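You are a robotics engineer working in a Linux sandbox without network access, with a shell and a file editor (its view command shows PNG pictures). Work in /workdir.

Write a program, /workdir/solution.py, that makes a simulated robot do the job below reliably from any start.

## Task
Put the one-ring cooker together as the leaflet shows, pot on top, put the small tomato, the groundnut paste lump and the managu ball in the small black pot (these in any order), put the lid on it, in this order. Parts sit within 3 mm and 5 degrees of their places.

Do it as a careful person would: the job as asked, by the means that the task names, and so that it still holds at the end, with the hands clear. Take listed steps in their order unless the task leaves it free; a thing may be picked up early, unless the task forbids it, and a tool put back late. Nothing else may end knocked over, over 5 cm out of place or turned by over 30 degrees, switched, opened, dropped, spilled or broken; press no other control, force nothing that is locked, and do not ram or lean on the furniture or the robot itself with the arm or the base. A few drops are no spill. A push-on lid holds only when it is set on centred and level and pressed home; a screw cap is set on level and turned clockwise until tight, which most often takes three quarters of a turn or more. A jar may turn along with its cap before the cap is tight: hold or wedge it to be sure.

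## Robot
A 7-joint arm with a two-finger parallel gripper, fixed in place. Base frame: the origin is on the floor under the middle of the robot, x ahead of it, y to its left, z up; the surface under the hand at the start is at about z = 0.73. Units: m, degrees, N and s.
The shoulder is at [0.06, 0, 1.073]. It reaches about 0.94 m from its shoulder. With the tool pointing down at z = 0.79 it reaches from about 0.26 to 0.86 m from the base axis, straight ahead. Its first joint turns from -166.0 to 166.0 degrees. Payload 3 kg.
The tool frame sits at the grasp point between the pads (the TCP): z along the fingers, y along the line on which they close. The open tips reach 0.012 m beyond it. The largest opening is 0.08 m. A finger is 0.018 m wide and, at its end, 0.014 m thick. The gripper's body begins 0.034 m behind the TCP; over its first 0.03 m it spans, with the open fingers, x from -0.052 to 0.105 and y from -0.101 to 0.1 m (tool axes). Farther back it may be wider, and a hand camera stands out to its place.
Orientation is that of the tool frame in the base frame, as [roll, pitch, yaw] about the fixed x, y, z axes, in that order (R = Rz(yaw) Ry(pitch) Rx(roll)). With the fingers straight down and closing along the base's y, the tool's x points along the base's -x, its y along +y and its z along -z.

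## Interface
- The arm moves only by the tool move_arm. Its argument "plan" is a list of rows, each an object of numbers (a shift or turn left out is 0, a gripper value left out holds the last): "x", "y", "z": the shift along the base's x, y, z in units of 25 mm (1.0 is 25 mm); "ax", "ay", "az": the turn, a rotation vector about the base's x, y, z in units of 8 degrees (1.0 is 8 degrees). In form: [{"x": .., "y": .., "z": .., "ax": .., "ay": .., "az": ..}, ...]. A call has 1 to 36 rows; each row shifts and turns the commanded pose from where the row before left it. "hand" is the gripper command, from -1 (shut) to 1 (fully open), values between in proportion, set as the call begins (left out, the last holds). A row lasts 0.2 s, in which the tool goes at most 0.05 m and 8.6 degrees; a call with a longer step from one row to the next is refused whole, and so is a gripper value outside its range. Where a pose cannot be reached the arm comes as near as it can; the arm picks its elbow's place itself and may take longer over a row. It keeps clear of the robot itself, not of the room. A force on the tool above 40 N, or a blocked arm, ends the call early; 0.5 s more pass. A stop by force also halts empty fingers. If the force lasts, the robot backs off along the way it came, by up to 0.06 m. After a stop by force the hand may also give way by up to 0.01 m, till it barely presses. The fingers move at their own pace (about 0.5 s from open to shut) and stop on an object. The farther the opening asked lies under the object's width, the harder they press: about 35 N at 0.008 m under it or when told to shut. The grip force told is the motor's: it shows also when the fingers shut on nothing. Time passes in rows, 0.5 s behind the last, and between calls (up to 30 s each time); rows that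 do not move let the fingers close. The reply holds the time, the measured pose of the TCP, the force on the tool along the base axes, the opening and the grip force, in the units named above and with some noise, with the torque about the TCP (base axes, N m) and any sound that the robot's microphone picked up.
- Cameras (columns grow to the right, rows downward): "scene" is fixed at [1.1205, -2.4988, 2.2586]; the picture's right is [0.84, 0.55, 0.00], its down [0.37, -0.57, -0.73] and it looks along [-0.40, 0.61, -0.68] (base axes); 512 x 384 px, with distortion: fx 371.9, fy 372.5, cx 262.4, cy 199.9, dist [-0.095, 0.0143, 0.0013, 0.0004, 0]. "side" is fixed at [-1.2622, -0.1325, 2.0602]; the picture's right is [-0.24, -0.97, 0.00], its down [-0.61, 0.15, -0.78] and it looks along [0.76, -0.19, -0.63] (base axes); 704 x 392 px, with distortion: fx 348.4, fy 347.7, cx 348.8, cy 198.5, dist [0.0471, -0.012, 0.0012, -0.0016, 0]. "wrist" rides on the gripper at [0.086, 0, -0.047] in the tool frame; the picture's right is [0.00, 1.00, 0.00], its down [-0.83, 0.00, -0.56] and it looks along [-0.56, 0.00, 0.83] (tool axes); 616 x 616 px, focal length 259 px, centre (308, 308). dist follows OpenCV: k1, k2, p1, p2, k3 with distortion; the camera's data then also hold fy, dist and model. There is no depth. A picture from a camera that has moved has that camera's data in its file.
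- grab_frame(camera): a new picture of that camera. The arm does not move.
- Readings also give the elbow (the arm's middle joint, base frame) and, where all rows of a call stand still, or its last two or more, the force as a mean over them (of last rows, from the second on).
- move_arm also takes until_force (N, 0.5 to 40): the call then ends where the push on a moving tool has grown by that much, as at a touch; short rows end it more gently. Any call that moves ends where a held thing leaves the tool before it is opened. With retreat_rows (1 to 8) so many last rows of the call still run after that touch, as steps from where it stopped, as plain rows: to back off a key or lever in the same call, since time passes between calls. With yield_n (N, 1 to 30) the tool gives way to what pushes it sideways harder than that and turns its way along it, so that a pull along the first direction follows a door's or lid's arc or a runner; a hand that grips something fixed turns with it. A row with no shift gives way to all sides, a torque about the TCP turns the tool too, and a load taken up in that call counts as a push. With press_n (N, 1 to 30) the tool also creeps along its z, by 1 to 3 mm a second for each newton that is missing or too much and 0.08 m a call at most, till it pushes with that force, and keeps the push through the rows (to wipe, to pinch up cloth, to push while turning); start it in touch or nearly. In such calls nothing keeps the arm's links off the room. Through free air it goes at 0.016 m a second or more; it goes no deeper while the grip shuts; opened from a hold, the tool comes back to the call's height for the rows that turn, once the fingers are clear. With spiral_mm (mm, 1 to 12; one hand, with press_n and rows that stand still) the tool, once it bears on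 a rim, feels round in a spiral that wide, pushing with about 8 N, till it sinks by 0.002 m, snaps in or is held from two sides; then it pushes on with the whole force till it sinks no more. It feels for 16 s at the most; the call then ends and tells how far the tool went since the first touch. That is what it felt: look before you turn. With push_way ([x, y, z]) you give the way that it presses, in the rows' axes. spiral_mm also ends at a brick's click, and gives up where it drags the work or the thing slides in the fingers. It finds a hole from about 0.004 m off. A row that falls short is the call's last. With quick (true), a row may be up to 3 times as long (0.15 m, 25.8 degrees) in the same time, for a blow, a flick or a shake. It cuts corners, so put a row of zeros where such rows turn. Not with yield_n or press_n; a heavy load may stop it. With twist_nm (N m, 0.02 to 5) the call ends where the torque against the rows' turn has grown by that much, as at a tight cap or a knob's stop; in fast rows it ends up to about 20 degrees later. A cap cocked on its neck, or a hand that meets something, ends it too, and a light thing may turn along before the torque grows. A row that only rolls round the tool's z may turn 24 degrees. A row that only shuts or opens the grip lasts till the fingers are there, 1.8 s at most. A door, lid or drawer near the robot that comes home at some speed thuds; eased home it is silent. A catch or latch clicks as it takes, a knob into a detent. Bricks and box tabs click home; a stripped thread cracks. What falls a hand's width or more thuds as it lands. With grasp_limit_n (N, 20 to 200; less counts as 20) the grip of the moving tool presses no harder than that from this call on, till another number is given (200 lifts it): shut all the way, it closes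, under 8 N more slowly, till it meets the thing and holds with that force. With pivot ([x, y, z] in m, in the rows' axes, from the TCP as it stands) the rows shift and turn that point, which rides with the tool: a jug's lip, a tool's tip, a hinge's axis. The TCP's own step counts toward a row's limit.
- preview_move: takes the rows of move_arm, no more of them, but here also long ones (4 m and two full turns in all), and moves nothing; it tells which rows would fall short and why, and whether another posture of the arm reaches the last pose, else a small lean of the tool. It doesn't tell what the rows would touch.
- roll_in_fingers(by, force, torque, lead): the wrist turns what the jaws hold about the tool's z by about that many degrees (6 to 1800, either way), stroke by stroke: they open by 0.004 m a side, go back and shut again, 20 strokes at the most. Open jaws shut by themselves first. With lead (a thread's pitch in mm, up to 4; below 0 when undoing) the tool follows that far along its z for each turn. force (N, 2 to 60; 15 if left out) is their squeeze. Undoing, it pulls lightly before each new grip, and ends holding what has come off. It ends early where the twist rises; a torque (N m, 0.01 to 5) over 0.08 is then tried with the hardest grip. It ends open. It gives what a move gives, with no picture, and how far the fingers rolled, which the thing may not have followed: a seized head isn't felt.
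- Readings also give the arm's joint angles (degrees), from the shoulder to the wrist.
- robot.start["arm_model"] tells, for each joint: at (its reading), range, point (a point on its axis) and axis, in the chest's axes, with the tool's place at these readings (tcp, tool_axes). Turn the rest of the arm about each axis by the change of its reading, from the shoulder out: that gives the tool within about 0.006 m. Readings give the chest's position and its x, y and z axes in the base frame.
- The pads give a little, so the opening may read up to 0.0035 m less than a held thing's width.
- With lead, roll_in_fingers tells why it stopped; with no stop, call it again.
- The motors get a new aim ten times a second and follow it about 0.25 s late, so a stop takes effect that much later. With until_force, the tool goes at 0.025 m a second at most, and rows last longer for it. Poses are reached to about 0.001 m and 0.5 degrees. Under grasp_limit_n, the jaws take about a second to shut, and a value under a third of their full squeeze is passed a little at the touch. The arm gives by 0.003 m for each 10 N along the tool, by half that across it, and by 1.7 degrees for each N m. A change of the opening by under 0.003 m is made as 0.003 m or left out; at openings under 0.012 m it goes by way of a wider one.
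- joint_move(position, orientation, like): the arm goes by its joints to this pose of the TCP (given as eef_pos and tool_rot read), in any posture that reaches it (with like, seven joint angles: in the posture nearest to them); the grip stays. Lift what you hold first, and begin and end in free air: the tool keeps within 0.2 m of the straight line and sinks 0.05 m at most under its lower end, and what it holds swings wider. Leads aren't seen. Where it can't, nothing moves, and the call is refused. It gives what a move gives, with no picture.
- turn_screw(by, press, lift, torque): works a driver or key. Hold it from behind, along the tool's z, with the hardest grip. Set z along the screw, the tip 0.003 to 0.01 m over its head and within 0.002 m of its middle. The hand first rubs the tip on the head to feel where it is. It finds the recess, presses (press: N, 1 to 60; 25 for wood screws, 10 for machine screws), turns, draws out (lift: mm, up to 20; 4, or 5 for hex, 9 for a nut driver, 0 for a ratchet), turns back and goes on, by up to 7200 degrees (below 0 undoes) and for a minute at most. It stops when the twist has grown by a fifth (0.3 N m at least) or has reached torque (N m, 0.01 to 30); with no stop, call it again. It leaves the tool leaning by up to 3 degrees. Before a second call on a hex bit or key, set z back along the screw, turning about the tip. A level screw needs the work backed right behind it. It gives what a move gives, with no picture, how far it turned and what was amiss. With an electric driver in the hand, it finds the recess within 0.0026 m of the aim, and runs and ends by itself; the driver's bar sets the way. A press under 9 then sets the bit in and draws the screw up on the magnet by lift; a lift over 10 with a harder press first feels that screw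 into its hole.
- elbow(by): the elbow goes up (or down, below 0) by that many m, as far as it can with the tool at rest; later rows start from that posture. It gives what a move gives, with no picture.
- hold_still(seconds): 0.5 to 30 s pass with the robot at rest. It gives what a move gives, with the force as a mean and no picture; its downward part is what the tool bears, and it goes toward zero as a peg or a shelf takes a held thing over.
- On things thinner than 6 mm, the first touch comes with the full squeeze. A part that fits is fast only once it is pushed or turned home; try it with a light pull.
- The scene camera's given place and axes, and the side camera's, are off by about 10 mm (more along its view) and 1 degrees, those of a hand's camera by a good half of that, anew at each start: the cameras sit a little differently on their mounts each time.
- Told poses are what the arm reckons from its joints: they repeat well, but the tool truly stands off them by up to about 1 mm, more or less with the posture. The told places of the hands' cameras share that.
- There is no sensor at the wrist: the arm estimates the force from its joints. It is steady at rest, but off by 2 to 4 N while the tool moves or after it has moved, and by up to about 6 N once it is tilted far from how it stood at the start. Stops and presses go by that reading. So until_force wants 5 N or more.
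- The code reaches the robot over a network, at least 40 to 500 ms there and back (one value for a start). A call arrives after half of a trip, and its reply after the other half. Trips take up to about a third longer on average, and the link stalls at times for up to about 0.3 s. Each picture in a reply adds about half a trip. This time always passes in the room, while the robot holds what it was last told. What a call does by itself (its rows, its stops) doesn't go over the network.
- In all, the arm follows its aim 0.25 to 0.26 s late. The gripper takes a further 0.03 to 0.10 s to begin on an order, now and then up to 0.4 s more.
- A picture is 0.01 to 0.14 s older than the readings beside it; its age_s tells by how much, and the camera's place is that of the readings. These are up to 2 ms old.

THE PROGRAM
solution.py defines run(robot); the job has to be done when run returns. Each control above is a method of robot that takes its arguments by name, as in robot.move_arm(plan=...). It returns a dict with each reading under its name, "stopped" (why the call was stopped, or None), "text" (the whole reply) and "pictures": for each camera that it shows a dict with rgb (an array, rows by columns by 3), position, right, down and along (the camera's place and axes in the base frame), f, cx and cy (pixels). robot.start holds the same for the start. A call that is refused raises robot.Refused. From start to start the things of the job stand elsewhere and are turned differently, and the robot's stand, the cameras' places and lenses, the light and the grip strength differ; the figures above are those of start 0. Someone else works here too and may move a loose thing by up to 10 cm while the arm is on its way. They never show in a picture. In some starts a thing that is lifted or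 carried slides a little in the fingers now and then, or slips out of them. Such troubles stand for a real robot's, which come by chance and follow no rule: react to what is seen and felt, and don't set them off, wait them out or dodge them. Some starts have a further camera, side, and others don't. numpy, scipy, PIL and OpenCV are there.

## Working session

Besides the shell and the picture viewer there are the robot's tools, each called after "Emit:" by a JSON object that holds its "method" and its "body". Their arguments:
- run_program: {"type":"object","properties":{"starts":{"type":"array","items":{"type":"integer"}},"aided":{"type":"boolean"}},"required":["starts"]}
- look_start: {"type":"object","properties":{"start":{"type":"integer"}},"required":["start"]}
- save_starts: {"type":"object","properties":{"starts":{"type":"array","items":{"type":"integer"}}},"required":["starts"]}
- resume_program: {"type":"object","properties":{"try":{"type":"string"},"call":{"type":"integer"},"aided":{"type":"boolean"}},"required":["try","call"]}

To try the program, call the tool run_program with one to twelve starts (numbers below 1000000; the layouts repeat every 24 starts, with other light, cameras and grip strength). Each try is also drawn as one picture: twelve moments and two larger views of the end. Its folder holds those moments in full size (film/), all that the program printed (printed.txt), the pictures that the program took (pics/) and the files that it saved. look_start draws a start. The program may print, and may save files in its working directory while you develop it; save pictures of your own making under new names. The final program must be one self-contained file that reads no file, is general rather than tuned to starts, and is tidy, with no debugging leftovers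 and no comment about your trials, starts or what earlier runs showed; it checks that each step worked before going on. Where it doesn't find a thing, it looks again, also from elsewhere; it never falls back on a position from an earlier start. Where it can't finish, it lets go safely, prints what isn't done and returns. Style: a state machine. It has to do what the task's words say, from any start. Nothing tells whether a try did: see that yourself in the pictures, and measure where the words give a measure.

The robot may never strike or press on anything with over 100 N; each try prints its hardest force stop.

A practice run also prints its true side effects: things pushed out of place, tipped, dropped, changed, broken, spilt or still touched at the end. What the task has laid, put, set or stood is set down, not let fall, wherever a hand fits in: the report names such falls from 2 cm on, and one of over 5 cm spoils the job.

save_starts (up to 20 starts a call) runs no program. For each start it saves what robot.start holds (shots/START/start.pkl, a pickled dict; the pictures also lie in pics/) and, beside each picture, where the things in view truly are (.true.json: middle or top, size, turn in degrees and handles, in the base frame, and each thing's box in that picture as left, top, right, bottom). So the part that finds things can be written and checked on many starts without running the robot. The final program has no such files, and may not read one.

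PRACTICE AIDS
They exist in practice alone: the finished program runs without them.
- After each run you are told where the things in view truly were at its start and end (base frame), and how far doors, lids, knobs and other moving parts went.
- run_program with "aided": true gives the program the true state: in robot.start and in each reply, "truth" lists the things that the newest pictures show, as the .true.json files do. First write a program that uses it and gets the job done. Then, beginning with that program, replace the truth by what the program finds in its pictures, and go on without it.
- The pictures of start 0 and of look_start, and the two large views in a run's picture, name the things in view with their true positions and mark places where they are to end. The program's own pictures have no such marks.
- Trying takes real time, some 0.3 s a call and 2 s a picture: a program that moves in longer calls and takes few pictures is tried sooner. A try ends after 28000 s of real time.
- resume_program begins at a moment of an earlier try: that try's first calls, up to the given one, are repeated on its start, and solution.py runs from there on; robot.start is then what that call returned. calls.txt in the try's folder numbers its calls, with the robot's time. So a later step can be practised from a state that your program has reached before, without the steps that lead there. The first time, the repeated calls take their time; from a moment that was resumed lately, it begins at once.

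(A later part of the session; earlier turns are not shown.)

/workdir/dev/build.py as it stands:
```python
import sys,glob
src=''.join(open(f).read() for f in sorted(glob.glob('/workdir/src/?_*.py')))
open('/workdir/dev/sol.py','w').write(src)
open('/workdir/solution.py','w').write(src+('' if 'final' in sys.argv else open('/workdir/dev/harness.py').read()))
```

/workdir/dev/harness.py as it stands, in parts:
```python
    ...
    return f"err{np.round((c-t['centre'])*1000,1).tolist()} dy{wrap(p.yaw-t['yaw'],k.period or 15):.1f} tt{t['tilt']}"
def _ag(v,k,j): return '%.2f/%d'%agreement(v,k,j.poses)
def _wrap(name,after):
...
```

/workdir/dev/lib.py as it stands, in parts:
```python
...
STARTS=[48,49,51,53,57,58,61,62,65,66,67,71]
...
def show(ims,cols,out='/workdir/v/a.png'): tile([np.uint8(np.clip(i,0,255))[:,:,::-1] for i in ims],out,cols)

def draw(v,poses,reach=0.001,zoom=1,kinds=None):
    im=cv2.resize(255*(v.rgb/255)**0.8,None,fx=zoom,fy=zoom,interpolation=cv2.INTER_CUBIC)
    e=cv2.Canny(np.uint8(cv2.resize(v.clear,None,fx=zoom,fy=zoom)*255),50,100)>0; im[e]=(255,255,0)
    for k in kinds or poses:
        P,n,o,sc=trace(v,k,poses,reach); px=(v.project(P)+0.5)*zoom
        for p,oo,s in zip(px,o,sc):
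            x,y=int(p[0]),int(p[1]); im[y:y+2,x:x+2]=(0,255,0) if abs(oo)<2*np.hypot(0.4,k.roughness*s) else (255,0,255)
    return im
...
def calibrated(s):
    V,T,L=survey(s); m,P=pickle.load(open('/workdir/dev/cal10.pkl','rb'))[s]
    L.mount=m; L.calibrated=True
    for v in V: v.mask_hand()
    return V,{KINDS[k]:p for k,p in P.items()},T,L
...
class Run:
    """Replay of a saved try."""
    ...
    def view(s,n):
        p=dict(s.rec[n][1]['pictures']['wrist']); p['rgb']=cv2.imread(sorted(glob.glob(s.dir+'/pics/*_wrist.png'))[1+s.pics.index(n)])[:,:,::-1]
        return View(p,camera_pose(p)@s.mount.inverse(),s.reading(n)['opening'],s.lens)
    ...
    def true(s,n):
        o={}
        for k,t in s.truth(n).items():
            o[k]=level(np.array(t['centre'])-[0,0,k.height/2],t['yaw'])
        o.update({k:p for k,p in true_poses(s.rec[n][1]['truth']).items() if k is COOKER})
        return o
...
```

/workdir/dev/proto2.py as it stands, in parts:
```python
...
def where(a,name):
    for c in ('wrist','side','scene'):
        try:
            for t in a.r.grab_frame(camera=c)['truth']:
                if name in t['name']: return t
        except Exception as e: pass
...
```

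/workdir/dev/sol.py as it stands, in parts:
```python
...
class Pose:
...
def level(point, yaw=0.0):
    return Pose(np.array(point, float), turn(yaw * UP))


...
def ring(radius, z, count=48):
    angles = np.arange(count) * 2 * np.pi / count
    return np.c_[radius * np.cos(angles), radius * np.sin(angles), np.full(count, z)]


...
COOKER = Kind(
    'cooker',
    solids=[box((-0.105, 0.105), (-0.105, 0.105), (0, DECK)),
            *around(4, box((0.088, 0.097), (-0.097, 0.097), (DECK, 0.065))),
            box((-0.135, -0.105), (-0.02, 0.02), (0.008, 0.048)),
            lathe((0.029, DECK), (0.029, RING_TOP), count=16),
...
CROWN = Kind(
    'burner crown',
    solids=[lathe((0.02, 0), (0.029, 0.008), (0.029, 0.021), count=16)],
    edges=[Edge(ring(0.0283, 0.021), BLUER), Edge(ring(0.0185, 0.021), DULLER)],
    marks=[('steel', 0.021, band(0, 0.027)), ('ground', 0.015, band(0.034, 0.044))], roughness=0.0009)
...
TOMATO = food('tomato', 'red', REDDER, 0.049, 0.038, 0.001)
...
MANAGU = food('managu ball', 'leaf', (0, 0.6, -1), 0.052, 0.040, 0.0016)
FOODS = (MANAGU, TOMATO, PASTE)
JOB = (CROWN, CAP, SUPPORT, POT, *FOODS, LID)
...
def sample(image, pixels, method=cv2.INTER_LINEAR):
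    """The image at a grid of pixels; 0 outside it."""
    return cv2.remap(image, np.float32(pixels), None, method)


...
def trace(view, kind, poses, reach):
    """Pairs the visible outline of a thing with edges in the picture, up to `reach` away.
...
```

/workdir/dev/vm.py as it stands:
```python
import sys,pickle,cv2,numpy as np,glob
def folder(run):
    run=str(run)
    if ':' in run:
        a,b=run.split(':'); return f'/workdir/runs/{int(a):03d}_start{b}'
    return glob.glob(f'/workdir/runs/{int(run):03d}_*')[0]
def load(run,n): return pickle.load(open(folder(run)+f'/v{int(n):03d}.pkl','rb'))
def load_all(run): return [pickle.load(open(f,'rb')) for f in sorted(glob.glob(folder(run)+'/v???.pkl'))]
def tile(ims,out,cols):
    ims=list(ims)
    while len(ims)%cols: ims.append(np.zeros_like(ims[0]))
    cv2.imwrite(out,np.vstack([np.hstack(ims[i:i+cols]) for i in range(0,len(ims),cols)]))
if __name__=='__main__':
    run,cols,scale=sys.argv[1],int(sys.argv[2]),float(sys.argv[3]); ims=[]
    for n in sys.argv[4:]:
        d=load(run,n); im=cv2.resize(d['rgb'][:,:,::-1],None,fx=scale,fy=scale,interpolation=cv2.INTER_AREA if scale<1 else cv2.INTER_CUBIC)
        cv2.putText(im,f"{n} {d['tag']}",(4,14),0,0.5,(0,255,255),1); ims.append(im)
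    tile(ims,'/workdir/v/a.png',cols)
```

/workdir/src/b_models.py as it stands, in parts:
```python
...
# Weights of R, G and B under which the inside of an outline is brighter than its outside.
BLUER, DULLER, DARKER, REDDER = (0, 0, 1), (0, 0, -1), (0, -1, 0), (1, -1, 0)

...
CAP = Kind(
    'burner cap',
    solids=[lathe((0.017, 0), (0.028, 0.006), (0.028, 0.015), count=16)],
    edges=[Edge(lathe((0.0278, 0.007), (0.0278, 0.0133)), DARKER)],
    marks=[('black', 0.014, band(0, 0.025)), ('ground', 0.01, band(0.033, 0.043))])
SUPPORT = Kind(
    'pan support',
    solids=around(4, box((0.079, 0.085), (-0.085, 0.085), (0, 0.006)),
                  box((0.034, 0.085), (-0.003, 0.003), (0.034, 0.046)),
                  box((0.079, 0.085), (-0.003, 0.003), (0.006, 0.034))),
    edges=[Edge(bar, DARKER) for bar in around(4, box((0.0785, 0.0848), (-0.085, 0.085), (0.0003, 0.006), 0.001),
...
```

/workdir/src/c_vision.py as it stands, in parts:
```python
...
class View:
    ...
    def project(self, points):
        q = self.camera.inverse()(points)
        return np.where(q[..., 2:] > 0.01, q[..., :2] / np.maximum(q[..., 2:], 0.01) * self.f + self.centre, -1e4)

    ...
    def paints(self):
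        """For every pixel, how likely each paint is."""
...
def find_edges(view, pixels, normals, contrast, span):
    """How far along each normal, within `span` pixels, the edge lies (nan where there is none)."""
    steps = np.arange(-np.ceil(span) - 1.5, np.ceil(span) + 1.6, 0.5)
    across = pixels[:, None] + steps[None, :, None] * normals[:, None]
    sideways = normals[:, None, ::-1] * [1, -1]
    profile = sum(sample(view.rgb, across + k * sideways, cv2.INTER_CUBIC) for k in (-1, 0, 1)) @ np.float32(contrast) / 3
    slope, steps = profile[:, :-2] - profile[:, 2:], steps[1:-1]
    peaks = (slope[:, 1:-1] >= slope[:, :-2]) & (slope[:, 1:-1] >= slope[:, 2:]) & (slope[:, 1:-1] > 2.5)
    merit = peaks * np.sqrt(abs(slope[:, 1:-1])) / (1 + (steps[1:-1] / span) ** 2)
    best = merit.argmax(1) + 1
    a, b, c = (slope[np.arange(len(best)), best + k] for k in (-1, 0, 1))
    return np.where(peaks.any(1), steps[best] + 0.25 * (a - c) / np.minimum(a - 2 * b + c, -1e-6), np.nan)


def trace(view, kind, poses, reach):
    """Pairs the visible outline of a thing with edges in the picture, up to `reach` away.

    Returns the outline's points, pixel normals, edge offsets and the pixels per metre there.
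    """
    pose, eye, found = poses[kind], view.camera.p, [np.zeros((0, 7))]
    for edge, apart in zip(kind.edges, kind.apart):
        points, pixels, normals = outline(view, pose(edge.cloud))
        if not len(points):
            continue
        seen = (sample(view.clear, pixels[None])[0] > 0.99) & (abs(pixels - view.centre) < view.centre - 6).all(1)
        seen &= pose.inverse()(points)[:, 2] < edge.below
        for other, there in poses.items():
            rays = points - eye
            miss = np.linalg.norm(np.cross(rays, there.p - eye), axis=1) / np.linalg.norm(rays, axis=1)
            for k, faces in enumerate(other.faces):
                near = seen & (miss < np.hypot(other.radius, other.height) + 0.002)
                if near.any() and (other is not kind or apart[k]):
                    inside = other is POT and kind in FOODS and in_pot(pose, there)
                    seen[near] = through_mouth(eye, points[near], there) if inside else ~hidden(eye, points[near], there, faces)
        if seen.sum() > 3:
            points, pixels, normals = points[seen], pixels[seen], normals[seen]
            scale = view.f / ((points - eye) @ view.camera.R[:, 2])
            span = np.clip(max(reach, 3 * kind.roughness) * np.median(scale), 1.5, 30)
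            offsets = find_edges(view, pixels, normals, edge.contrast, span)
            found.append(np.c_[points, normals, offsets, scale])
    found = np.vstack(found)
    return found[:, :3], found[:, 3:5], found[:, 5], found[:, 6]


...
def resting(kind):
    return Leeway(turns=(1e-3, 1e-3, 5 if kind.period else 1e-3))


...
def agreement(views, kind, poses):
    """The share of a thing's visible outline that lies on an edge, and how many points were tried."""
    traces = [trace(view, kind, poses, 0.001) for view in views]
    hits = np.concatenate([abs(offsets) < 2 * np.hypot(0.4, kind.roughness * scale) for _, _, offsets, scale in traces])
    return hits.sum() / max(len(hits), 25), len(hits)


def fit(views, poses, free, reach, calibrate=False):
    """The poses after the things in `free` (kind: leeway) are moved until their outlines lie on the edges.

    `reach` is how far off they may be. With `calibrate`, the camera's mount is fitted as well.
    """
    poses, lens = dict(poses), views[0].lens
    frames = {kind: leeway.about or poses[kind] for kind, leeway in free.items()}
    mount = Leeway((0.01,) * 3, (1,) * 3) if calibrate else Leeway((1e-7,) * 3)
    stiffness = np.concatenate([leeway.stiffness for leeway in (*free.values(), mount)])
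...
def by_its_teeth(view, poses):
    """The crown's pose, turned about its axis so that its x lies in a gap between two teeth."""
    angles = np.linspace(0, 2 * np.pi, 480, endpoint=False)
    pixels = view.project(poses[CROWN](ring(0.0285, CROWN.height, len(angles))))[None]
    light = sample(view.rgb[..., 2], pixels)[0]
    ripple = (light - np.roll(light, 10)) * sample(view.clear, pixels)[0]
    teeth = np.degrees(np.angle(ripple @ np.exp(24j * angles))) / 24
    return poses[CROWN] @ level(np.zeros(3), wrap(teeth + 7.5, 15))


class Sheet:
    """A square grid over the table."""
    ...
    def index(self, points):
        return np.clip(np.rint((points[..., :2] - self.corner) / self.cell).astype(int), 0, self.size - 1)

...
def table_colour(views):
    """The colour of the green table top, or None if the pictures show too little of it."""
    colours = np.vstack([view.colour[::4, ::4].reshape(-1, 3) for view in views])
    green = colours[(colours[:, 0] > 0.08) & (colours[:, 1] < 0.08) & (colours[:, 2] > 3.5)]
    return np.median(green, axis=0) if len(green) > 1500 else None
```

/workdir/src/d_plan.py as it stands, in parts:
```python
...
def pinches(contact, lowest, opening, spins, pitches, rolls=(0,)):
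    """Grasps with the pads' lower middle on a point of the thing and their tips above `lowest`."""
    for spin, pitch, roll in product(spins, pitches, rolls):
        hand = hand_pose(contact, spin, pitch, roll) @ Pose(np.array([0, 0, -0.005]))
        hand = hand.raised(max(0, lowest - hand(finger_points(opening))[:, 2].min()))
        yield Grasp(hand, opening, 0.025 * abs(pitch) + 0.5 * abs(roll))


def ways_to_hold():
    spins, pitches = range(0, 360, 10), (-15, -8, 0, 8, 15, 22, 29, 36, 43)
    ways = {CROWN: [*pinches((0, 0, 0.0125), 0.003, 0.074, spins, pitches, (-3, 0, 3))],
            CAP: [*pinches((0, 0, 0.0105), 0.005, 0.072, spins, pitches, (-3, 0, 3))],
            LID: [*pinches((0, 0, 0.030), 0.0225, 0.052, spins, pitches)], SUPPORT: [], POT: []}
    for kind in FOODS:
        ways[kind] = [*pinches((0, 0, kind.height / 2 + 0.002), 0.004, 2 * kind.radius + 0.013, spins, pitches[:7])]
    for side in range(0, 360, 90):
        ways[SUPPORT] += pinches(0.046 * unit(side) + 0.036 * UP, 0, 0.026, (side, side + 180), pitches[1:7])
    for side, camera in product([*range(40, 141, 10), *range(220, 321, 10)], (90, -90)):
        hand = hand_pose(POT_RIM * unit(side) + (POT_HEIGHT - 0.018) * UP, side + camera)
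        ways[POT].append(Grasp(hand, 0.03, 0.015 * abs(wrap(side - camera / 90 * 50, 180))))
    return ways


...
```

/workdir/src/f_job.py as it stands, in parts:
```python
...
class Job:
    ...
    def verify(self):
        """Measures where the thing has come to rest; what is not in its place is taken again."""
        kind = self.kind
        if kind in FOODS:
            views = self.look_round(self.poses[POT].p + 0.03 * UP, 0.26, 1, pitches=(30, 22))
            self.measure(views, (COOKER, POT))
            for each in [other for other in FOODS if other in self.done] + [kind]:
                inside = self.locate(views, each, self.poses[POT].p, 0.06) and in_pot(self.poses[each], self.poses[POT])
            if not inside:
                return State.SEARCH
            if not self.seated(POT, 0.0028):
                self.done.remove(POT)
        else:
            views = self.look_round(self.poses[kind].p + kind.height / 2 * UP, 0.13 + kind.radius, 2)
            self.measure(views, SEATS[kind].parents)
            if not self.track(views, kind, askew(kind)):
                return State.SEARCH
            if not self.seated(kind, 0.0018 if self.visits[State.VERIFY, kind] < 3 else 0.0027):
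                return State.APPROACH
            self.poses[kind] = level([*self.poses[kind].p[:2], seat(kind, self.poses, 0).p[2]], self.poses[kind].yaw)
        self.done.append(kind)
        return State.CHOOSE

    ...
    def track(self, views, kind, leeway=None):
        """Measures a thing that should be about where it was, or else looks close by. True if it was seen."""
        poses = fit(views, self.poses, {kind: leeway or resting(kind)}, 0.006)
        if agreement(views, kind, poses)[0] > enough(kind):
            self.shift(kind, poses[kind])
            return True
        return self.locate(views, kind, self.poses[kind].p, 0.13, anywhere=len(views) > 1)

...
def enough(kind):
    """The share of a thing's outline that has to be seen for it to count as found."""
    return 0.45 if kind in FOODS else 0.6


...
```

```bash
cd /workdir; sed -n '/choose burner crown/,$p' runs/014_start75/log.txt | cut -c1-200 | head -64; tail -12 runs/014_start75/log.txt
```

```text
== choose burner crown -> APPROACH cpu0.0
   plan ([18.494, 0.805, 0.747, 150.0, 22.0, -0.0], np.float64(0.0)) cpu1.1
  #20 58.6s n36 {'hand': 0.85} [0.8228, 0.2548, 0.8473] s132 p22.0 r-0.2 w0.074 g0.0 F[1.4, 0.3, 0.0]  
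  #21 59.7s n2 {'hand': 0.85} [0.8227, 0.2548, 0.8472] s132 p22.0 r-0.2 w0.074 g0.2 F[1.4, 0.3, 0.0]  
  #22 PIC
   track burner crown True [0.8261, 0.2546, 0.73] y0.0 t0.0 1.00/164 err[1.1, -0.4, 0.5] dy-3.0 tt0
  #23 62.0s n6 {'hand': 0.85} [0.8235, 0.2554, 0.7873] s132 p22.0 r-0.2 w0.074 g0.1 F[1.0, 1.0, -1.3]  
  #24 PIC
   track burner crown True [0.8257, 0.2546, 0.73] y0.0 t0.0 0.65/238 err[-5.3, 81.6, 0.5] dy-5.0 tt0
== approach burner crown -> GRASP cpu1.7
  #25 65.8s n13 {'until_force': 8} [0.8237, 0.2555, 0.747] s131 p22.4 r0.1 w0.074 g0.0 F[1.4, 0.1, -0.1]  
  #26 67.5s n3 {'hand': -1.0} [0.8238, 0.2554, 0.7473] s131 p22.1 r0.5 w0.0 g14.1 F[0.4, 0.7, -0.5]  
  #27 69.2s n3 {'hand': 0.85} [0.8238, 0.2554, 0.7472] s131 p22.1 r0.5 w0.0736 g0.0 F[0.4, 0.9, -0.6]  
  #28 70.9s n5  [0.8234, 0.2554, 0.7973] s131 p22.1 r0.5 w0.0736 g0.0 F[0.3, 1.4, -1.3]  
== grasp burner crown -> SEARCH cpu0.0
  #29 75.4s n19  [0.7802, 0.1654, 0.9866] s51 p0.0 r-0.3 w0.0736 g0.0 F[0.4, 1.5, -0.4]  
  #30 PIC
  #31 79.4s n14  [0.7273, 0.275, 0.9853] s-34 p-0.1 r-0.0 w0.0736 g0.0 F[1.6, 0.4, 0.1]  
  #32 PIC
  #33 86.0s n27  [0.8043, 0.2729, 1.0051] s118 p30.2 r0.1 w0.0736 g0.1 F[0.7, 0.7, -0.6]  
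  #34 PIC
   locate burner crown True [0.8318, 0.1728, 0.73] y0.0 t0.0 1.00/269 err[0.8, -0.2, 0.5] dy-5.0 tt0
== search burner crown -> APPROACH cpu1.2
   plan ([12.808, 0.79, 0.748, 130.0, 36.0, -0.0], np.float64(2.6)) cpu0.3
  #35 89.5s n8 {'hand': 0.85} [0.8298, 0.1747, 0.8481] s117 p36.1 r0.2 w0.0736 g0.1 F[1.1, 0.5, -0.2]  
  #36 PIC
   track burner crown True [0.8319, 0.1722, 0.73] y0.0 t0.0 1.00/165 err[0.9, -0.8, 0.5] dy-5.0 tt0
  #37 91.9s n6 {'hand': 0.85} [0.8296, 0.1742, 0.7875] s117 p36.1 r0.2 w0.0736 g0.1 F[0.7, 0.2, 0.3]  
  #38 PIC
   track burner crown True [0.8324, 0.1724, 0.73] y0.0 t0.0 0.99/245 err[1.4, -0.6, 0.5] dy-5.0 tt0
== approach burner crown -> GRASP cpu0.8
  #39 95.7s n13 {'until_force': 8} [0.8294, 0.1746, 0.7474] s117 p35.8 r-0.3 w0.0736 g0.0 F[0.4, 0.5, -0.7]  
  #40 97.1s n3 {'hand': -1.0} [0.8294, 0.1746, 0.7474] s117 p35.8 r-0.3 w0.0569 g26.1 F[0.4, 0.5, -0.8]  
== grasp burner crown -> CARRY cpu0.0
  #41 99.2s n7  [0.8291, 0.1742, 0.7671] s117 p35.8 r-0.3 w0.0569 g26.2 F[-0.1, 0.3, -1.1]  
  #42 103.3s n17  [0.7477, -0.017, 0.8599] s132 p35.8 r-0.3 w0.0569 g25.6 F[0.9, 0.5, -1.8]  
== carry burner crown -> SET_DOWN cpu0.1
  #43 PIC
   held True [0.7506, -0.0194, 0.8418] y5.3 t0.3 slid [0.4 0.1 0.2] 0.97/244 err[0.7, -0.4, -0.7] dy0.3 tt0
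   measure cooker [0.7506, -0.0198, 0.73] y0.0 t0.0 1.00/28 err[0.6, 0.2, -0.0] dy0.0 tt0
  #44 105.2s n3  [0.7481, -0.0169, 0.861] s126 p36.2 r0.1 w0.0569 g26.4 F[0.8, 0.8, -2.0]  
  #45 PIC
   held True [0.751, -0.0197, 0.8429] y-0.1 t0.3 slid [0.5 0.1 0.1] 0.95/245 err[1.0, -0.7, -0.6] dy-0.1 tt1
   measure cooker [0.7506, -0.0198, 0.73] y0.0 t0.0 0.96/24 err[0.6, 0.2, -0.0] dy0.0 tt0
  #46 108.1s n8  [0.7484, -0.0168, 0.822] s126 p36.2 r0.2 w0.0569 g26.2 F[0.7, 0.9, 0.0]  
  #47 111.0s n23 {'until_force': 5} [0.7481, -0.017, 0.8149] s126 p36.2 r0.1 w0.0569 g25.7 F[1.4, 1.3, 0.3] STOP stopped in row 11: the force on the tool changed by as much as was ask 
== set_down burner crown -> RECOVER cpu0.7
  #48 112.9s n6  [0.7478, -0.0169, 0.8549] s126 p36.2 r0.1 w0.0569 g26.4 F[0.4, 0.4, -1.4]  
  #49 PIC
   held True [0.7506, -0.0199, 0.8368] y-0.0 t0.2 slid [0.5 0.1 0.2] 0.95/245 err[0.6, -0.8, -0.7] dy-0.0 tt1
== recover burner crown -> CARRY cpu0.3
  #50 115.5s n7  [0.7482, -0.0176, 0.8746] s126 p36.2 r0.1 w0.0569 g25.9 F[0.7, 1.2, -0.9]  
  #51 116.8s n3  [0.7472, -0.0162, 0.8606] s126 p36.0 r-0.3 w0.0569 g26.1 F[1.0, 0.5, -0.7]  
== carry burner crown -> SET_DOWN cpu0.0
  #52 PIC
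   held True [0.7501, -0.0191, 0.8418] y-0.0 t0.3 slid [0.6 0.1 0.2] 0.97/245 err[1.1, -1.1, -0.7] dy-0.0 tt0
   measure cooker [0.7505, -0.02, 0.73] y0.0 t0.0 1.00/31 err[0.5, -0.0, -0.0] dy0.0 tt0
  #53 119.7s n8  [0.7479, -0.0171, 0.8215] s126 p35.8 r0.2 w0.0569 g25.7 F[-0.1, 0.4, -0.3]  
  #54 122.6s n23 {'until_force': 5} [0.7482, -0.0171, 0.8152] s126 p35.8 r0.1 w0.0569 g25.6 F[1.0, 1.1, 1.3] STOP stopped in row 11: the force on the tool changed by as much as was ask 
== set_down burner crown -> RECOVER cpu0.3
  #55 124.5s n6  [0.7477, -0.0172, 0.8548] s126 p35.9 r0.1 w0.0569 g25.6 F[1.0, 1.1, -0.4]  
  #56 PIC
   held True [0.7504, -0.0197, 0.8367] y0.3 t0.2 slid [0.6 0.2 0.1] 0.96/245 err[0.4, -0.7, -0.8] dy0.3 tt0
== recover burner crown -> CARRY cpu0.3
== set_down burner crown -> RECOVER cpu0.3
  #112 215.2s n6  [0.7477, -0.0175, 0.8548] s126 p35.6 r0.1 w0.0569 g25.9 F[-0.1, 0.3, 0.1]  
  #113 PIC
   held True [0.7501, -0.0202, 0.8369] y-0.2 t0.3 slid [0.7 0.2 0.1] 0.94/244 err[1.1, -0.2, -0.6] dy-0.2 tt0
== recover burner crown -> CARRY cpu0.3
  #114 219.8s n17  [0.8298, 0.1744, 0.7677] s117 p36.0 r-0.3 w0.0569 g25.9 F[1.1, 0.8, -0.7]  
  #115 225.5s n25 {'until_force': 5} [0.8304, 0.1746, 0.7476] s117 p35.9 r-0.1 w0.0569 g25.9 F[2.2, 0.7, 1.9]  
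  #116 227.3s n3 {'hand': 0.8} [0.83, 0.1747, 0.7476] s117 p35.9 r-0.2 w0.0718 g0.0 F[0.6, 0.2, -0.9]  
  #117 230.2s n11  [0.8295, 0.1747, 1.0475] s117 p35.9 r-0.2 w0.0718 g0.1 F[0.7, 1.4, 0.9]  
  #118 234.5s n18  [0.4986, 0.0992, 1.1193] s45 p-0.1 r0.1 w0.0718 g0.0 F[0.6, 0.6, -0.9]  
== finish burner crown -> END cpu0.1
Not in place: burner crown, burner cap, pan support, pot, managu ball, tomato, groundnut paste, lid
```

```bash
cd /workdir/dev; cat > t_edge.py <<'EOF'
from lib import *
import sol
def strengths(v,k,poses):
    out=[]; orig=sol.find_edges
    def fe(view,pixels,normals,contrast,span):
        o=orig(view,pixels,normals,contrast,span); at=pixels+np.nan_to_num(o)[:,None]*normals; side=normals[:,::-1]*[1,-1]
        g=lambda d:np.mean([sample(view.rgb,(at+d*s*normals+t*side)[None])[0] for s in (1,2) for t in (-1,0,1)],0)@np.float32(contrast)
        out.append(np.where(np.isfinite(o),(g(-1)-g(1))/np.linalg.norm(contrast),0)); return o
    sol.find_edges=fe; P,n,o,sc=trace(v,k,poses,0.001); sol.find_edges=orig
    if not out: return np.zeros(0)
    return np.concatenate(out)*(abs(o)<2*np.hypot(.4,k.roughness*sc))
def grain(v): 
    g=v.rgb[...,1]; return 1.48*np.median(abs(g-cv2.blur(g,(3,3))))
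for s in STARTS:
    V,P,T,L=calibrated(s); V=[v for v in V if v.tag in('near','far','close')]
    o=[]
    for k in (COOKER,*JOB):
        x=np.concatenate([strengths(v,k,P) for v in V]); o.append('%s %s'%(k.name[-4:],np.round(np.percentile(x,[25,50])).astype(int)))
    bare=P[COOKER]([-0.42,0.25,0]); x=np.concatenate([strengths(v,k,{k:level(bare)}) for v in V for k in (CROWN,MANAGU,TOMATO)])
    print(s,'grain %.1f'%np.mean([grain(v) for v in V]),*o,'bare',np.round(np.percentile(x,[50,80,95]),1))
r=Run('14:75'); v=r.view(24); x=strengths(v,CROWN,r.poses); print(grain(v),np.percentile(x,[50,80,95]))
EOF
python3 t_edge.py
```

```text
48 grain 0.9 oker [15 31] rown [42 54]  cap [22 35] port [37 51] pot [27 80] ball [ 0 30] mato [30 45] aste [14 22] lid [43 70] bare [0. 0. 0.]
49 grain 1.4 oker [16 26] rown [49 67]  cap [25 40] port [44 57] pot [20 97] ball [18 40] mato [37 46] aste [18 25] lid [55 79] bare [0. 0. 0.]
51 grain 1.5 oker [18 37] rown [50 63]  cap [33 45] port [42 54] pot [26 91] ball [ 0 33] mato [24 37] aste [18 27] lid [42 80] bare [0. 0. 0.]
53 grain 0.9 oker [13 26] rown [48 65]  cap [30 52] port [45 55] pot [19 68] ball [14 38] mato [33 43] aste [17 24] lid [67 88] bare [0. 0. 0.]
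57 grain 1.0 oker [13 22] rown [37 47]  cap [23 30] port [32 42] pot [ 0 57] ball [12 23] mato [21 36] aste [16 23] lid [51 68] bare [0. 0. 0.]
58 grain 1.0 oker [15 26] rown [46 61]  cap [30 45] port [41 53] pot [20 85] ball [13 33] mato [36 40] aste [15 22] lid [62 82] bare [0. 0. 0.]
61 grain 1.3 oker [13 20] rown [35 46]  cap [18 28] port [29 40] pot [14 64] ball [ 0 22] mato [18 34] aste [13 18] lid [37 61] bare [0. 0. 0.]
62 grain 1.2 oker [12 23] rown [36 49]  cap [21 37] port [32 46] pot [12 67] ball [ 0 25] mato [25 38] aste [16 21] lid [36 63] bare [0.  0.  1.9]
65 grain 1.5 oker [15 23] rown [39 50]  cap [24 40] port [41 55] pot [22 74] ball [10 19] mato [18 35] aste [13 23] lid [49 72] bare [0. 0. 0.]
66 grain 0.8 oker [10 15] rown [40 48]  cap [29 41] port [34 42] pot [ 0 38] ball [15 30] mato [20 31] aste [ 0 20] lid [55 66] bare [0. 0. 0.]
67 grain 0.9 oker [14 31] rown [40 49]  cap [25 34] port [33 46] pot [ 8 46] ball [18 27] mato [26 38] aste [18 25] lid [49 58] bare [0. 0. 0.]
71 grain 1.0 oker [13 25] rown [45 65]  cap [27 40] port [40 54] pot [18 57] ball [18 31] mato [31 40] aste [15 24] lid [53 76] bare [0. 0. 0.]
2.1377752 [1.14282227 3.12350616 4.89478569]
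```

```bash
cd /workdir; python3 - <<'EOF'
p='/workdir/src/c_vision.py'; s=open(p).read()
a=s.index("    steps = np.arange(-np.ceil(span) - 1.5"); b=s.index("def trace(")
s=s[:a]+'''    steps = np.arange(-np.ceil(span) - 2.5, np.ceil(span) + 2.6, 0.5)
    across = pixels[:, None] + steps[None, :, None] * normals[:, None]
    sideways = normals[:, None, ::-1] * [1, -1]
    colours = np.mean([sample(view.rgb, across + k * sideways, cv2.INTER_CUBIC) for k in (-1, 0, 1)], axis=0)
    profile = colours @ np.float32(contrast / np.linalg.norm(contrast))
    drop = (profile[:, :-8] + profile[:, 2:-6] - profile[:, 6:-2] - profile[:, 8:]) / 2
    before, slope, after = (profile[:, k:k - 8] - profile[:, k + 2:k - 6] for k in (2, 3, 4))
    peaks, steps = (slope >= before) & (slope >= after) & (slope > 2) & (drop > 6), steps[4:-4]
    best = (peaks * np.sqrt(abs(slope)) / (1 + (steps / span) ** 2)).argmax(1)
    a, b, c = (values[np.arange(len(best)), best] for values in (before, slope, after))
    return np.where(peaks.any(1), steps[best] + 0.25 * (a - c) / np.minimum(a - 2 * b + c, -1e-6), np.nan)


'''+s[b:]
s=s.replace('''def fit(views,''','''def has_its_colour(views, kind, pose):
    """Whether the thing's main paint shows where it is taken to be."""
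    paint, height, region = kind.marks[0]
    patch = Sheet((0, 0), kind.radius, 0.002).xy.reshape(-1, 2)
    patch = patch[region(*patch.T)]
    points, amount, shown = pose(np.c_[patch, np.full(len(patch), height)]), 0, 1e-6
    for view in views:
        pixels = view.project(points)[None]
        amount += (sample(view.paints[paint], pixels) * sample(view.clear, pixels)).sum()
        shown += sample(view.clear, pixels).sum()
    return amount / shown > 0.2


def fit(views,''')
s=s.replace("ring(0.0285, CROWN.height","ring(0.0283, CROWN.height")
open(p,'w').write(s)
p='/workdir/src/f_job.py'; s=open(p).read()
s=s.replace('''        if agreement(views, kind, poses)[0] > enough(kind):
            self.shift''','''        if agreement(views, kind, poses)[0] > enough(kind) and has_its_colour(views, kind, poses[kind]):
            self.shift''')
s=s.replace('''        if kind in FOODS:
            middle = view.project(poses[kind](ring(0.01, 0.7 * kind.height)))
            if sample(view.paints[kind.marks[0][0]], middle[None]).mean() < 0.25 and self.arm.squeeze < 0.5:
                return False
''','''        if kind in FOODS and self.arm.squeeze < 0.5 and not has_its_colour([view], kind, poses[kind]):
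            return False
''')
open(p,'w').write(s)
p='/workdir/src/d_plan.py'; s=open(p).read()
s=s.replace("pinches((0, 0, 0.0125), 0.003, 0.074","pinches((0, 0, 0.0125), 0.007, 0.074")
open(p,'w').write(s)
p='/workdir/src/c_vision.py'; s=open(p).read()
s=s.replace('''    return amount / shown > 0.2''','''    return amount / shown''').replace("def has_its_colour(","def paint_share(").replace('"""Whether the thing\'s main paint shows where it is taken to be."""','"""How much of the thing\'s main paint shows where it is taken to be."""')
open(p,'w').write(s)
p='/workdir/src/f_job.py'; s=open(p).read()
s=s.replace("and has_its_colour(views, kind, poses[kind]):","and paint_share(views, kind, poses[kind]) > 0.2:").replace("and not has_its_colour([view], kind, poses[kind]):","and paint_share([view], kind, poses[kind]) < 0.2:")
open(p,'w').write(s)
p='/workdir/dev/harness.py'; s=open(p).read()
s=s.replace("return '%.2f/%d'%agreement(v,k,j.poses)","return '%.2f/%d'%agreement(v,k,j.poses)+' c%.2f'%paint_share(v,k,j.poses[k])")
open(p,'w').write(s)
EOF
python3 dev/build.py; cd dev; python3 - <<'EOF'
from lib import *
r=Run('14:75'); v=r.view(24); Q=fit([v],r.poses,{CROWN:resting(CROWN)},.006); print(agreement([v],CROWN,Q),paint_share([v],CROWN,Q[CROWN]))
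for s in STARTS:
    V,P,T,L=calibrated(s); V=[v for v in V if v.tag in('near','far','close')]; L.table=table_colour(V)
    print(s,*['%s %.2f c%.2f'%(k.name[-4:],agreement(V,k,P)[0],paint_share(V,k,P[k])) for k in (COOKER,*JOB)])
EOF
```

```text
(np.float64(0.02100840336134454), 238) 0.00012185636
48 oker 0.96 c0.76 rown 0.97 c0.88  cap 0.97 c0.89 port 0.95 c0.81 pot 0.85 c0.84 ball 0.73 c0.76 mato 0.94 c0.84 aste 0.86 c0.92 lid 0.89 c0.85
49 oker 0.96 c0.77 rown 0.99 c0.79  cap 0.90 c0.93 port 0.94 c0.88 pot 0.83 c0.78 ball 0.85 c0.78 mato 0.90 c0.69 aste 0.95 c0.92 lid 0.98 c0.84
51 oker 0.92 c0.59 rown 0.99 c0.77  cap 0.91 c0.93 port 0.92 c0.90 pot 0.82 c0.83 ball 0.70 c0.79 mato 0.89 c0.82 aste 0.80 c0.94 lid 0.85 c0.63
53 oker 0.94 c0.75 rown 0.97 c0.76  cap 0.94 c0.93 port 0.91 c0.92 pot 0.83 c0.84 ball 0.82 c0.78 mato 0.94 c0.81 aste 0.85 c0.92 lid 0.99 c0.88
57 oker 0.93 c0.79 rown 0.93 c0.83  cap 0.89 c0.96 port 0.92 c0.79 pot 0.73 c0.80 ball 0.82 c0.81 mato 0.92 c0.79 aste 0.89 c0.94 lid 0.97 c0.88
58 oker 0.98 c0.75 rown 0.99 c0.85  cap 0.99 c0.96 port 0.95 c0.88 pot 0.82 c0.75 ball 0.84 c0.80 mato 0.95 c0.82 aste 0.95 c0.94 lid 0.97 c0.91
61 oker 0.94 c0.77 rown 0.98 c0.82  cap 0.93 c0.95 port 0.93 c0.77 pot 0.83 c0.86 ball 0.73 c0.76 mato 0.89 c0.84 aste 0.95 c0.93 lid 0.87 c0.89
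62 oker 0.92 c0.75 rown 0.98 c0.78  cap 0.97 c0.97 port 0.96 c0.81 pot 0.80 c0.74 ball 0.63 c0.80 mato 0.90 c0.80 aste 0.92 c0.90 lid 0.94 c0.86
65 oker 0.95 c0.78 rown 0.93 c0.84  cap 0.98 c0.96 port 0.95 c0.82 pot 0.85 c0.84 ball 0.80 c0.83 mato 0.90 c0.81 aste 0.89 c0.92 lid 0.95 c0.81
66 oker 0.93 c0.79 rown 0.98 c0.74  cap 0.94 c0.90 port 0.91 c0.71 pot 0.73 c0.74 ball 0.82 c0.84 mato 0.92 c0.86 aste 0.66 c0.44 lid 0.99 c0.85
67 oker 0.94 c0.73 rown 1.00 c0.79  cap 0.96 c0.89 port 0.96 c0.73 pot 0.76 c0.85 ball 0.83 c0.73 mato 0.90 c0.86 aste 0.91 c0.81 lid 0.97 c0.89
71 oker 0.94 c0.78 rown 0.96 c0.79  cap 0.94 c0.95 port 0.94 c0.72 pot 0.82 c0.86 ball 0.83 c0.84 mato 0.91 c0.86 aste 0.88 c0.91 lid 0.94 c0.82
```

Emit:
{"method": "run_program", "body": {"starts": [75], "aided": true}}

```text
start 75: the program ran to its end; ended at 428 s after 166 calls; force stops 0; side effects: none; picture: runs/015_start75/film.png
truly, at the start (base frame, m): burner crown middle [0.825, 0.255, 0.74], turned 168.0 degrees; little burner cap middle [0.728, 0.209, 0.737], turned -28.0 degrees; square pan support middle [0.539, 0.245, 0.753], turned 12.0 degrees; small black pot middle [0.536, -0.255, 0.769], turned -173.0 degrees; small tomato middle [0.56, -0.091, 0.757], turned -73.0 degrees; groundnut paste lump middle [0.4, -0.082, 0.755], turned 177.0 degrees; managu ball middle [0.481, -0.086, 0.758], turned 177.0 degrees; steel pot lid middle [0.771, -0.287, 0.75], turned -91.0 degrees; upper burr middle [0.565, 0.415, 0.74], turned -90.0 degrees; crank grip middle [0.655, 0.39, 0.758], turned -90.0 degrees; lower burr middle [0.565, 0.505, 0.737], turned -90.0 degrees; prep board middle [0.48, -0.087, 0.734], turned 177.0 degrees; spacer collar middle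 [0.655, 0.455, 0.745], turned -90.0 degrees
truly, at the end (base frame, m): burner crown middle [0.75, -0.02, 0.802], turned 15.0 degrees; little burner cap middle [0.75, -0.019, 0.813], turned -43.0 degrees; square pan support middle [0.75, -0.02, 0.811], turned 0.0 degrees; small black pot middle [0.536, -0.255, 0.769], turned -173.0 degrees; small tomato middle [0.56, -0.091, 0.757], turned -73.0 degrees; pot top [0.536, -0.255, 0.734], turned -173.0 degrees; groundnut paste lump middle [0.4, -0.082, 0.755], turned 177.0 degrees; managu ball middle [0.481, -0.086, 0.758], turned 177.0 degrees; steel pot lid middle [0.771, -0.287, 0.75], turned -91.0 degrees; prep board middle [0.48, -0.087, 0.734], turned 177.0 degrees
done 2 calls 166 {'SEARCH:pan support': 7}
```

```bash
cd /workdir; sed -n '/choose burner cap/,$p' runs/015_start75/log.txt | cut -c1-200 | grep -v PIC | head -74
```

```text
== choose burner cap -> APPROACH cpu0.0
   plan ([17.397, 0.7, 0.747, 180.0, -0.0, -0.0], np.float64(0.0)) cpu1.2
  #41 104.5s n32 {'hand': 0.8} [0.7271, 0.2101, 0.8465] s163 p0.3 r-0.4 w0.072 g0.0 F[0.7, 1.0, 0.2]  
   track burner cap True [0.7287, 0.2097, 0.73] y0.0 t0.0 0.73/101 c0.80 err[0.7, 0.7, 0.5] dy-2.0 tt0
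  #43 106.9s n6 {'hand': 0.8} [0.7277, 0.2095, 0.7868] s163 p-0.0 r0.1 w0.072 g0.1 F[0.6, -0.6, 0.4]  
   locate cooker False
   track burner cap True [0.7289, 0.2094, 0.73] y0.0 t0.0 0.75/134 c0.92 err[0.9, 0.4, 0.5] dy-2.0 tt0
== approach burner cap -> GRASP cpu1.9
  #45 110.8s n13 {'until_force': 8} [0.7281, 0.2097, 0.7473] s163 p0.0 r0.1 w0.072 g0.0 F[1.2, 0.2, -0.3]  
  #46 112.3s n3 {'hand': -1.0} [0.7281, 0.2097, 0.7474] s163 p0.0 r0.1 w0.0542 g26.4 F[1.3, 0.3, -0.1]  
== grasp burner cap -> CARRY cpu0.0
  #47 114.4s n7  [0.7285, 0.209, 0.7672] s163 p-0.0 r0.1 w0.0542 g25.9 F[-0.1, 0.9, -1.9]  
  #48 118.7s n18  [0.7498, -0.0186, 0.8733] s167 p-0.2 r-0.1 w0.0542 g25.9 F[0.4, 1.1, -1.4]  
== carry burner cap -> SET_DOWN cpu0.1
   held True [0.7504, -0.0186, 0.8562] y-14.7 t0.3 slid [-0.1 -0.1 -0.2] 0.92/104 c0.96 err[1.4, 0.4, 0.7] dy-1.7 tt0
   measure burner crown [0.751, -0.0193, 0.792] y-150.4 t0.0 0.83/162 c0.58 err[1.0, 0.7, 0.5] dy-0.4 tt0
  #50 121.6s n8  [0.7508, -0.0197, 0.8342] s167 p0.2 r-0.0 w0.0542 g25.6 F[0.8, 1.3, 0.1]  
  #51 122.9s n3  [0.7498, -0.0197, 0.8352] s167 p0.2 r-0.0 w0.0542 g25.3 F[1.1, 0.2, 0.0]  
  #52 124.2s n3  [0.7507, -0.0187, 0.8348] s167 p0.2 r-0.0 w0.0542 g25.6 F[1.0, -0.5, -0.9]  
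  #53 125.4s n3  [0.7503, -0.0191, 0.8345] s167 p0.2 r-0.0 w0.0542 g26.1 F[1.7, 1.0, -0.7]  
  #54 128.7s n23 {'until_force': 5} [0.7498, -0.0193, 0.825] s167 p0.2 r-0.0 w0.0542 g25.9 F[0.6, 0.0, 0.8] STOP stopped in row 13: the force on the tool changed by as much as was ask 
  #55 130.1s n3 {'hand': 0.738} [0.7497, -0.0193, 0.825] s167 p0.2 r-0.0 w0.0691 g0.1 F[0.3, 0.2, -0.2]  
  #56 132.6s n9  [0.7504, -0.0189, 0.8549] s167 p0.2 r-0.0 w0.0691 g0.1 F[0.8, 0.7, -0.9]  
  #57 134.3s n5  [0.7501, -0.0191, 0.9151] s167 p0.1 r-0.0 w0.0691 g0.1 F[0.4, 0.1, -0.7]  
== set_down burner cap -> VERIFY cpu0.3
  #58 135.7s n3  [0.7523, -0.0204, 0.8994] s165 p0.0 r0.0 w0.0691 g0.0 F[-0.3, 0.5, -0.3]  
  #60 139.4s n13  [0.7493, -0.0225, 0.8992] s90 p-0.3 r-0.2 w0.0691 g0.0 F[0.6, -0.4, -1.6]  
   measure burner crown [0.751, -0.0193, 0.792] y-150.4 t0.0 0.00/0 c0.09 err[1.0, 0.7, 0.5] dy-0.4 tt0
   track burner cap True [0.7502, -0.0188, 0.8053] y-14.7 t0.9 0.95/124 c0.87 err[0.4, 0.2, -0.2] dy-1.7 tt0
   seated burner cap True [-0.7  0.5 -0.7] [0.7502, -0.0188, 0.8053] y-14.7 t0.9
== verify burner cap -> CHOOSE cpu0.6
== choose pan support -> APPROACH cpu0.0
   plan ([25.895, 0.583, 0.771, 12.171, 0.0, 0.0], np.float64(0.0)) cpu0.1
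  #62 143.6s n14 {'hand': -0.35} [0.5836, 0.2545, 0.8709] s-14 p0.0 r0.2 w0.0257 g0.0 F[1.1, -1.0, -0.6]  
   track pan support True [0.5393, 0.2443, 0.73] y12.2 t0.0 0.94/793 c0.90 err[0.3, -0.7, 0.0] dy0.2 tt0
  #64 146.0s n6 {'hand': -0.35} [0.5837, 0.2544, 0.8108] s-14 p0.1 r-0.3 w0.0257 g0.1 F[-0.4, -0.1, -0.8]  
   track pan support True [0.5393, 0.2445, 0.73] y12.2 t0.0 0.93/721 c0.96 err[0.3, -0.5, -0.0] dy0.2 tt0
== approach pan support -> GRASP cpu0.8
  #66 149.9s n13 {'until_force': 8} [0.5833, 0.2543, 0.7708] s-13 p0.1 r0.2 w0.0257 g0.1 F[0.3, -0.3, 0.1]  
  #67 151.4s n3 {'hand': -1.0} [0.5832, 0.2544, 0.7708] s-14 p0.2 r0.1 w0.0059 g26.4 F[0.2, -0.1, 0.2]  
== grasp pan support -> CARRY cpu0.0
  #68 153.5s n7  [0.5836, 0.254, 0.7906] s-13 p0.3 r0.1 w0.0059 g25.8 F[0.1, 0.9, -4.9]  
  #69 159.2s n25  [0.7955, -0.0199, 0.8789] s1 p-0.1 r0.0 w0.0059 g25.6 F[1.2, 0.3, -2.7]  
== carry pan support -> SET_DOWN cpu0.1
   held True [0.751, -0.0199, 0.8379] y-0.1 t0.3 slid [-0.3 -0.3 -0. ] 0.91/516 c0.96 err[0.9, -0.0, -0.1] dy-0.1 tt0
   measure cooker [0.7502, -0.0201, 0.73] y-0.0 t0.0 0.00/0 c0.55 err[0.2, -0.1, -0.0] dy-0.0 tt0
  #71 162.3s n8  [0.7948, -0.0199, 0.8412] s1 p0.2 r0.1 w0.0059 g25.9 F[0.4, 1.0, -2.7]  
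  #72 163.7s n3  [0.795, -0.0198, 0.8404] s1 p0.2 r0.0 w0.0059 g25.5 F[0.2, 0.4, -3.0]  
  #73 167.5s n23 {'until_force': 5} [0.795, -0.0197, 0.8289] s1 p0.3 r0.0 w0.0059 g26.1 F[0.9, 0.1, -2.4] STOP stopped in row 16: the force on the tool changed by as much as was ask 
  #74 168.9s n3 {'hand': -0.488} [0.7951, -0.0197, 0.8289] s1 p0.3 r0.0 w0.0209 g0.0 F[0.9, 0.3, 0.1]  
  #75 171.4s n9  [0.7951, -0.02, 0.8586] s1 p0.3 r0.0 w0.0209 g0.1 F[-0.5, 0.7, -0.8]  
  #76 173.1s n5  [0.7944, -0.02, 0.9187] s1 p0.3 r0.0 w0.0209 g0.1 F[0.2, 0.2, -0.9]  
== set_down pan support -> VERIFY cpu0.6
  #77 175.1s n6  [0.6943, -0.0181, 0.9707] s0 p-0.0 r0.2 w0.0209 g0.1 F[0.0, 0.4, -0.3]  
  #79 179.0s n14  [0.7337, -0.0724, 0.9725] s79 p-0.1 r-0.1 w0.0209 g0.1 F[-0.1, 0.4, -0.2]  
   measure cooker [0.7505, -0.0203, 0.73] y0.0 t0.0 0.69/174 c0.64 err[0.5, -0.3, -0.0] dy0.0 tt0
   locate pan support False
   track pan support False [0.7499, -0.0199, 0.7884] y-0.0 t0.2 0.51/814 c0.90 err[-0.1, 0.0, 0.4] dy-0.0 tt0
== verify pan support -> SEARCH cpu4.0
  #81 184.7s n5  [0.7204, -0.115, 0.9861] s83 p-0.1 r-0.1 w0.0209 g0.1 F[0.3, 0.4, -0.1]  
  #83 188.5s n13  [0.649, -0.0167, 0.9862] s0 p-0.1 r0.2 w0.0209 g0.2 F[1.0, -1.0, -0.9]  
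  #85 192.4s n14  [0.7262, 0.0772, 0.9863] s-83 p0.1 r0.1 w0.0209 g0.0 F[0.8, 0.0, -0.7]  
   locate pan support False
  #87 199.5s n7  [0.7259, 0.0767, 1.1194] s-83 p0.1 r0.1 w0.0209 g0.0 F[0.4, 0.1, -2.0]  
  #88 203.6s n17  [0.4294, -0.2556, 1.1193] s-0 p0.1 r-0.2 w0.0209 g0.0 F[0.5, 0.7, -0.2]  
  #90 206.5s n10  [0.5094, -0.0128, 1.1203] s-0 p0.1 r0.3 w0.0209 g0.1 F[0.4, 0.5, -1.2]  
  #92 209.4s n10  [0.4433, 0.2339, 1.1204] s0 p-0.2 r-0.2 w0.0209 g0.1 F[0.9, -0.2, 0.5]  
  #94 216.4s n30  [0.7403, 0.2654, 1.0615] s180 p30.1 r0.2 w0.0209 g0.1 F[0.2, 2.0, -1.0]  
  #96 219.5s n11  [0.7894, -0.0215, 1.0597] s181 p30.1 r-0.4 w0.0209 g0.0 F[0.5, 1.6, -1.1]  
  #98 222.7s n11  [0.7235, -0.3044, 1.0606] s180 p30.0 r-0.0 w0.0209 g0.0 F[0.8, 1.7, -0.9]  
   locate pan support False
== search pan support -> SEARCH cpu14.4
  #100 233.5s n5  [0.7232, -0.3045, 1.1196] s180 p29.9 r-0.0 w0.0209 g0.1 F[1.5, 0.5, -0.4]  
  #101 240.8s n33  [0.4296, -0.256, 1.12] s0 p-0.0 r-0.1 w0.0209 g0.1 F[1.2, 0.6, 0.2]  
```

```bash
cd /workdir/dev; sed -i 's/(0, 0, -1), (0, -1, 0), (1, -1, 0)/(0, 0, -1), (-1, -1, 0), (1, -1, 0)/' ../src/b_models.py; python3 - <<'EOF'
from lib import *
r=Run('15:75'); ims=[]
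for n,k in ((44,CAP),(59,CAP),(70,SUPPORT),(78,SUPPORT),(80,SUPPORT),(82,SUPPORT)):
    v=r.view(n); P=dict(r.poses); P.update({k:Pose(p.p+[.0005,0,0],p.R) for k,p in r.true(n).items()})
    P=fit([v],P,{k:resting(k)},.002)
    print(n,agreement([v],k,P),agreement([v],COOKER,P)); ims.append(draw(v,P,kinds=[k,COOKER]))
show(ims,3)
EOF
```

```text
44 (np.float64(0.7819548872180451), 133) (np.float64(0.16981132075471697), 53)
59 (np.float64(0.984375), 64) (np.float64(0.6470588235294118), 51)
70 (np.float64(0.8846153846153846), 520) (np.float64(0.0), 0)
78 (np.float64(0.5967302452316077), 367) (np.float64(0.5428571428571428), 70)
80 (np.float64(0.5601092896174863), 366) (np.float64(0.8255813953488372), 86)
82 (np.float64(0.5496688741721855), 302) (np.float64(0.9358974358974359), 78)
```

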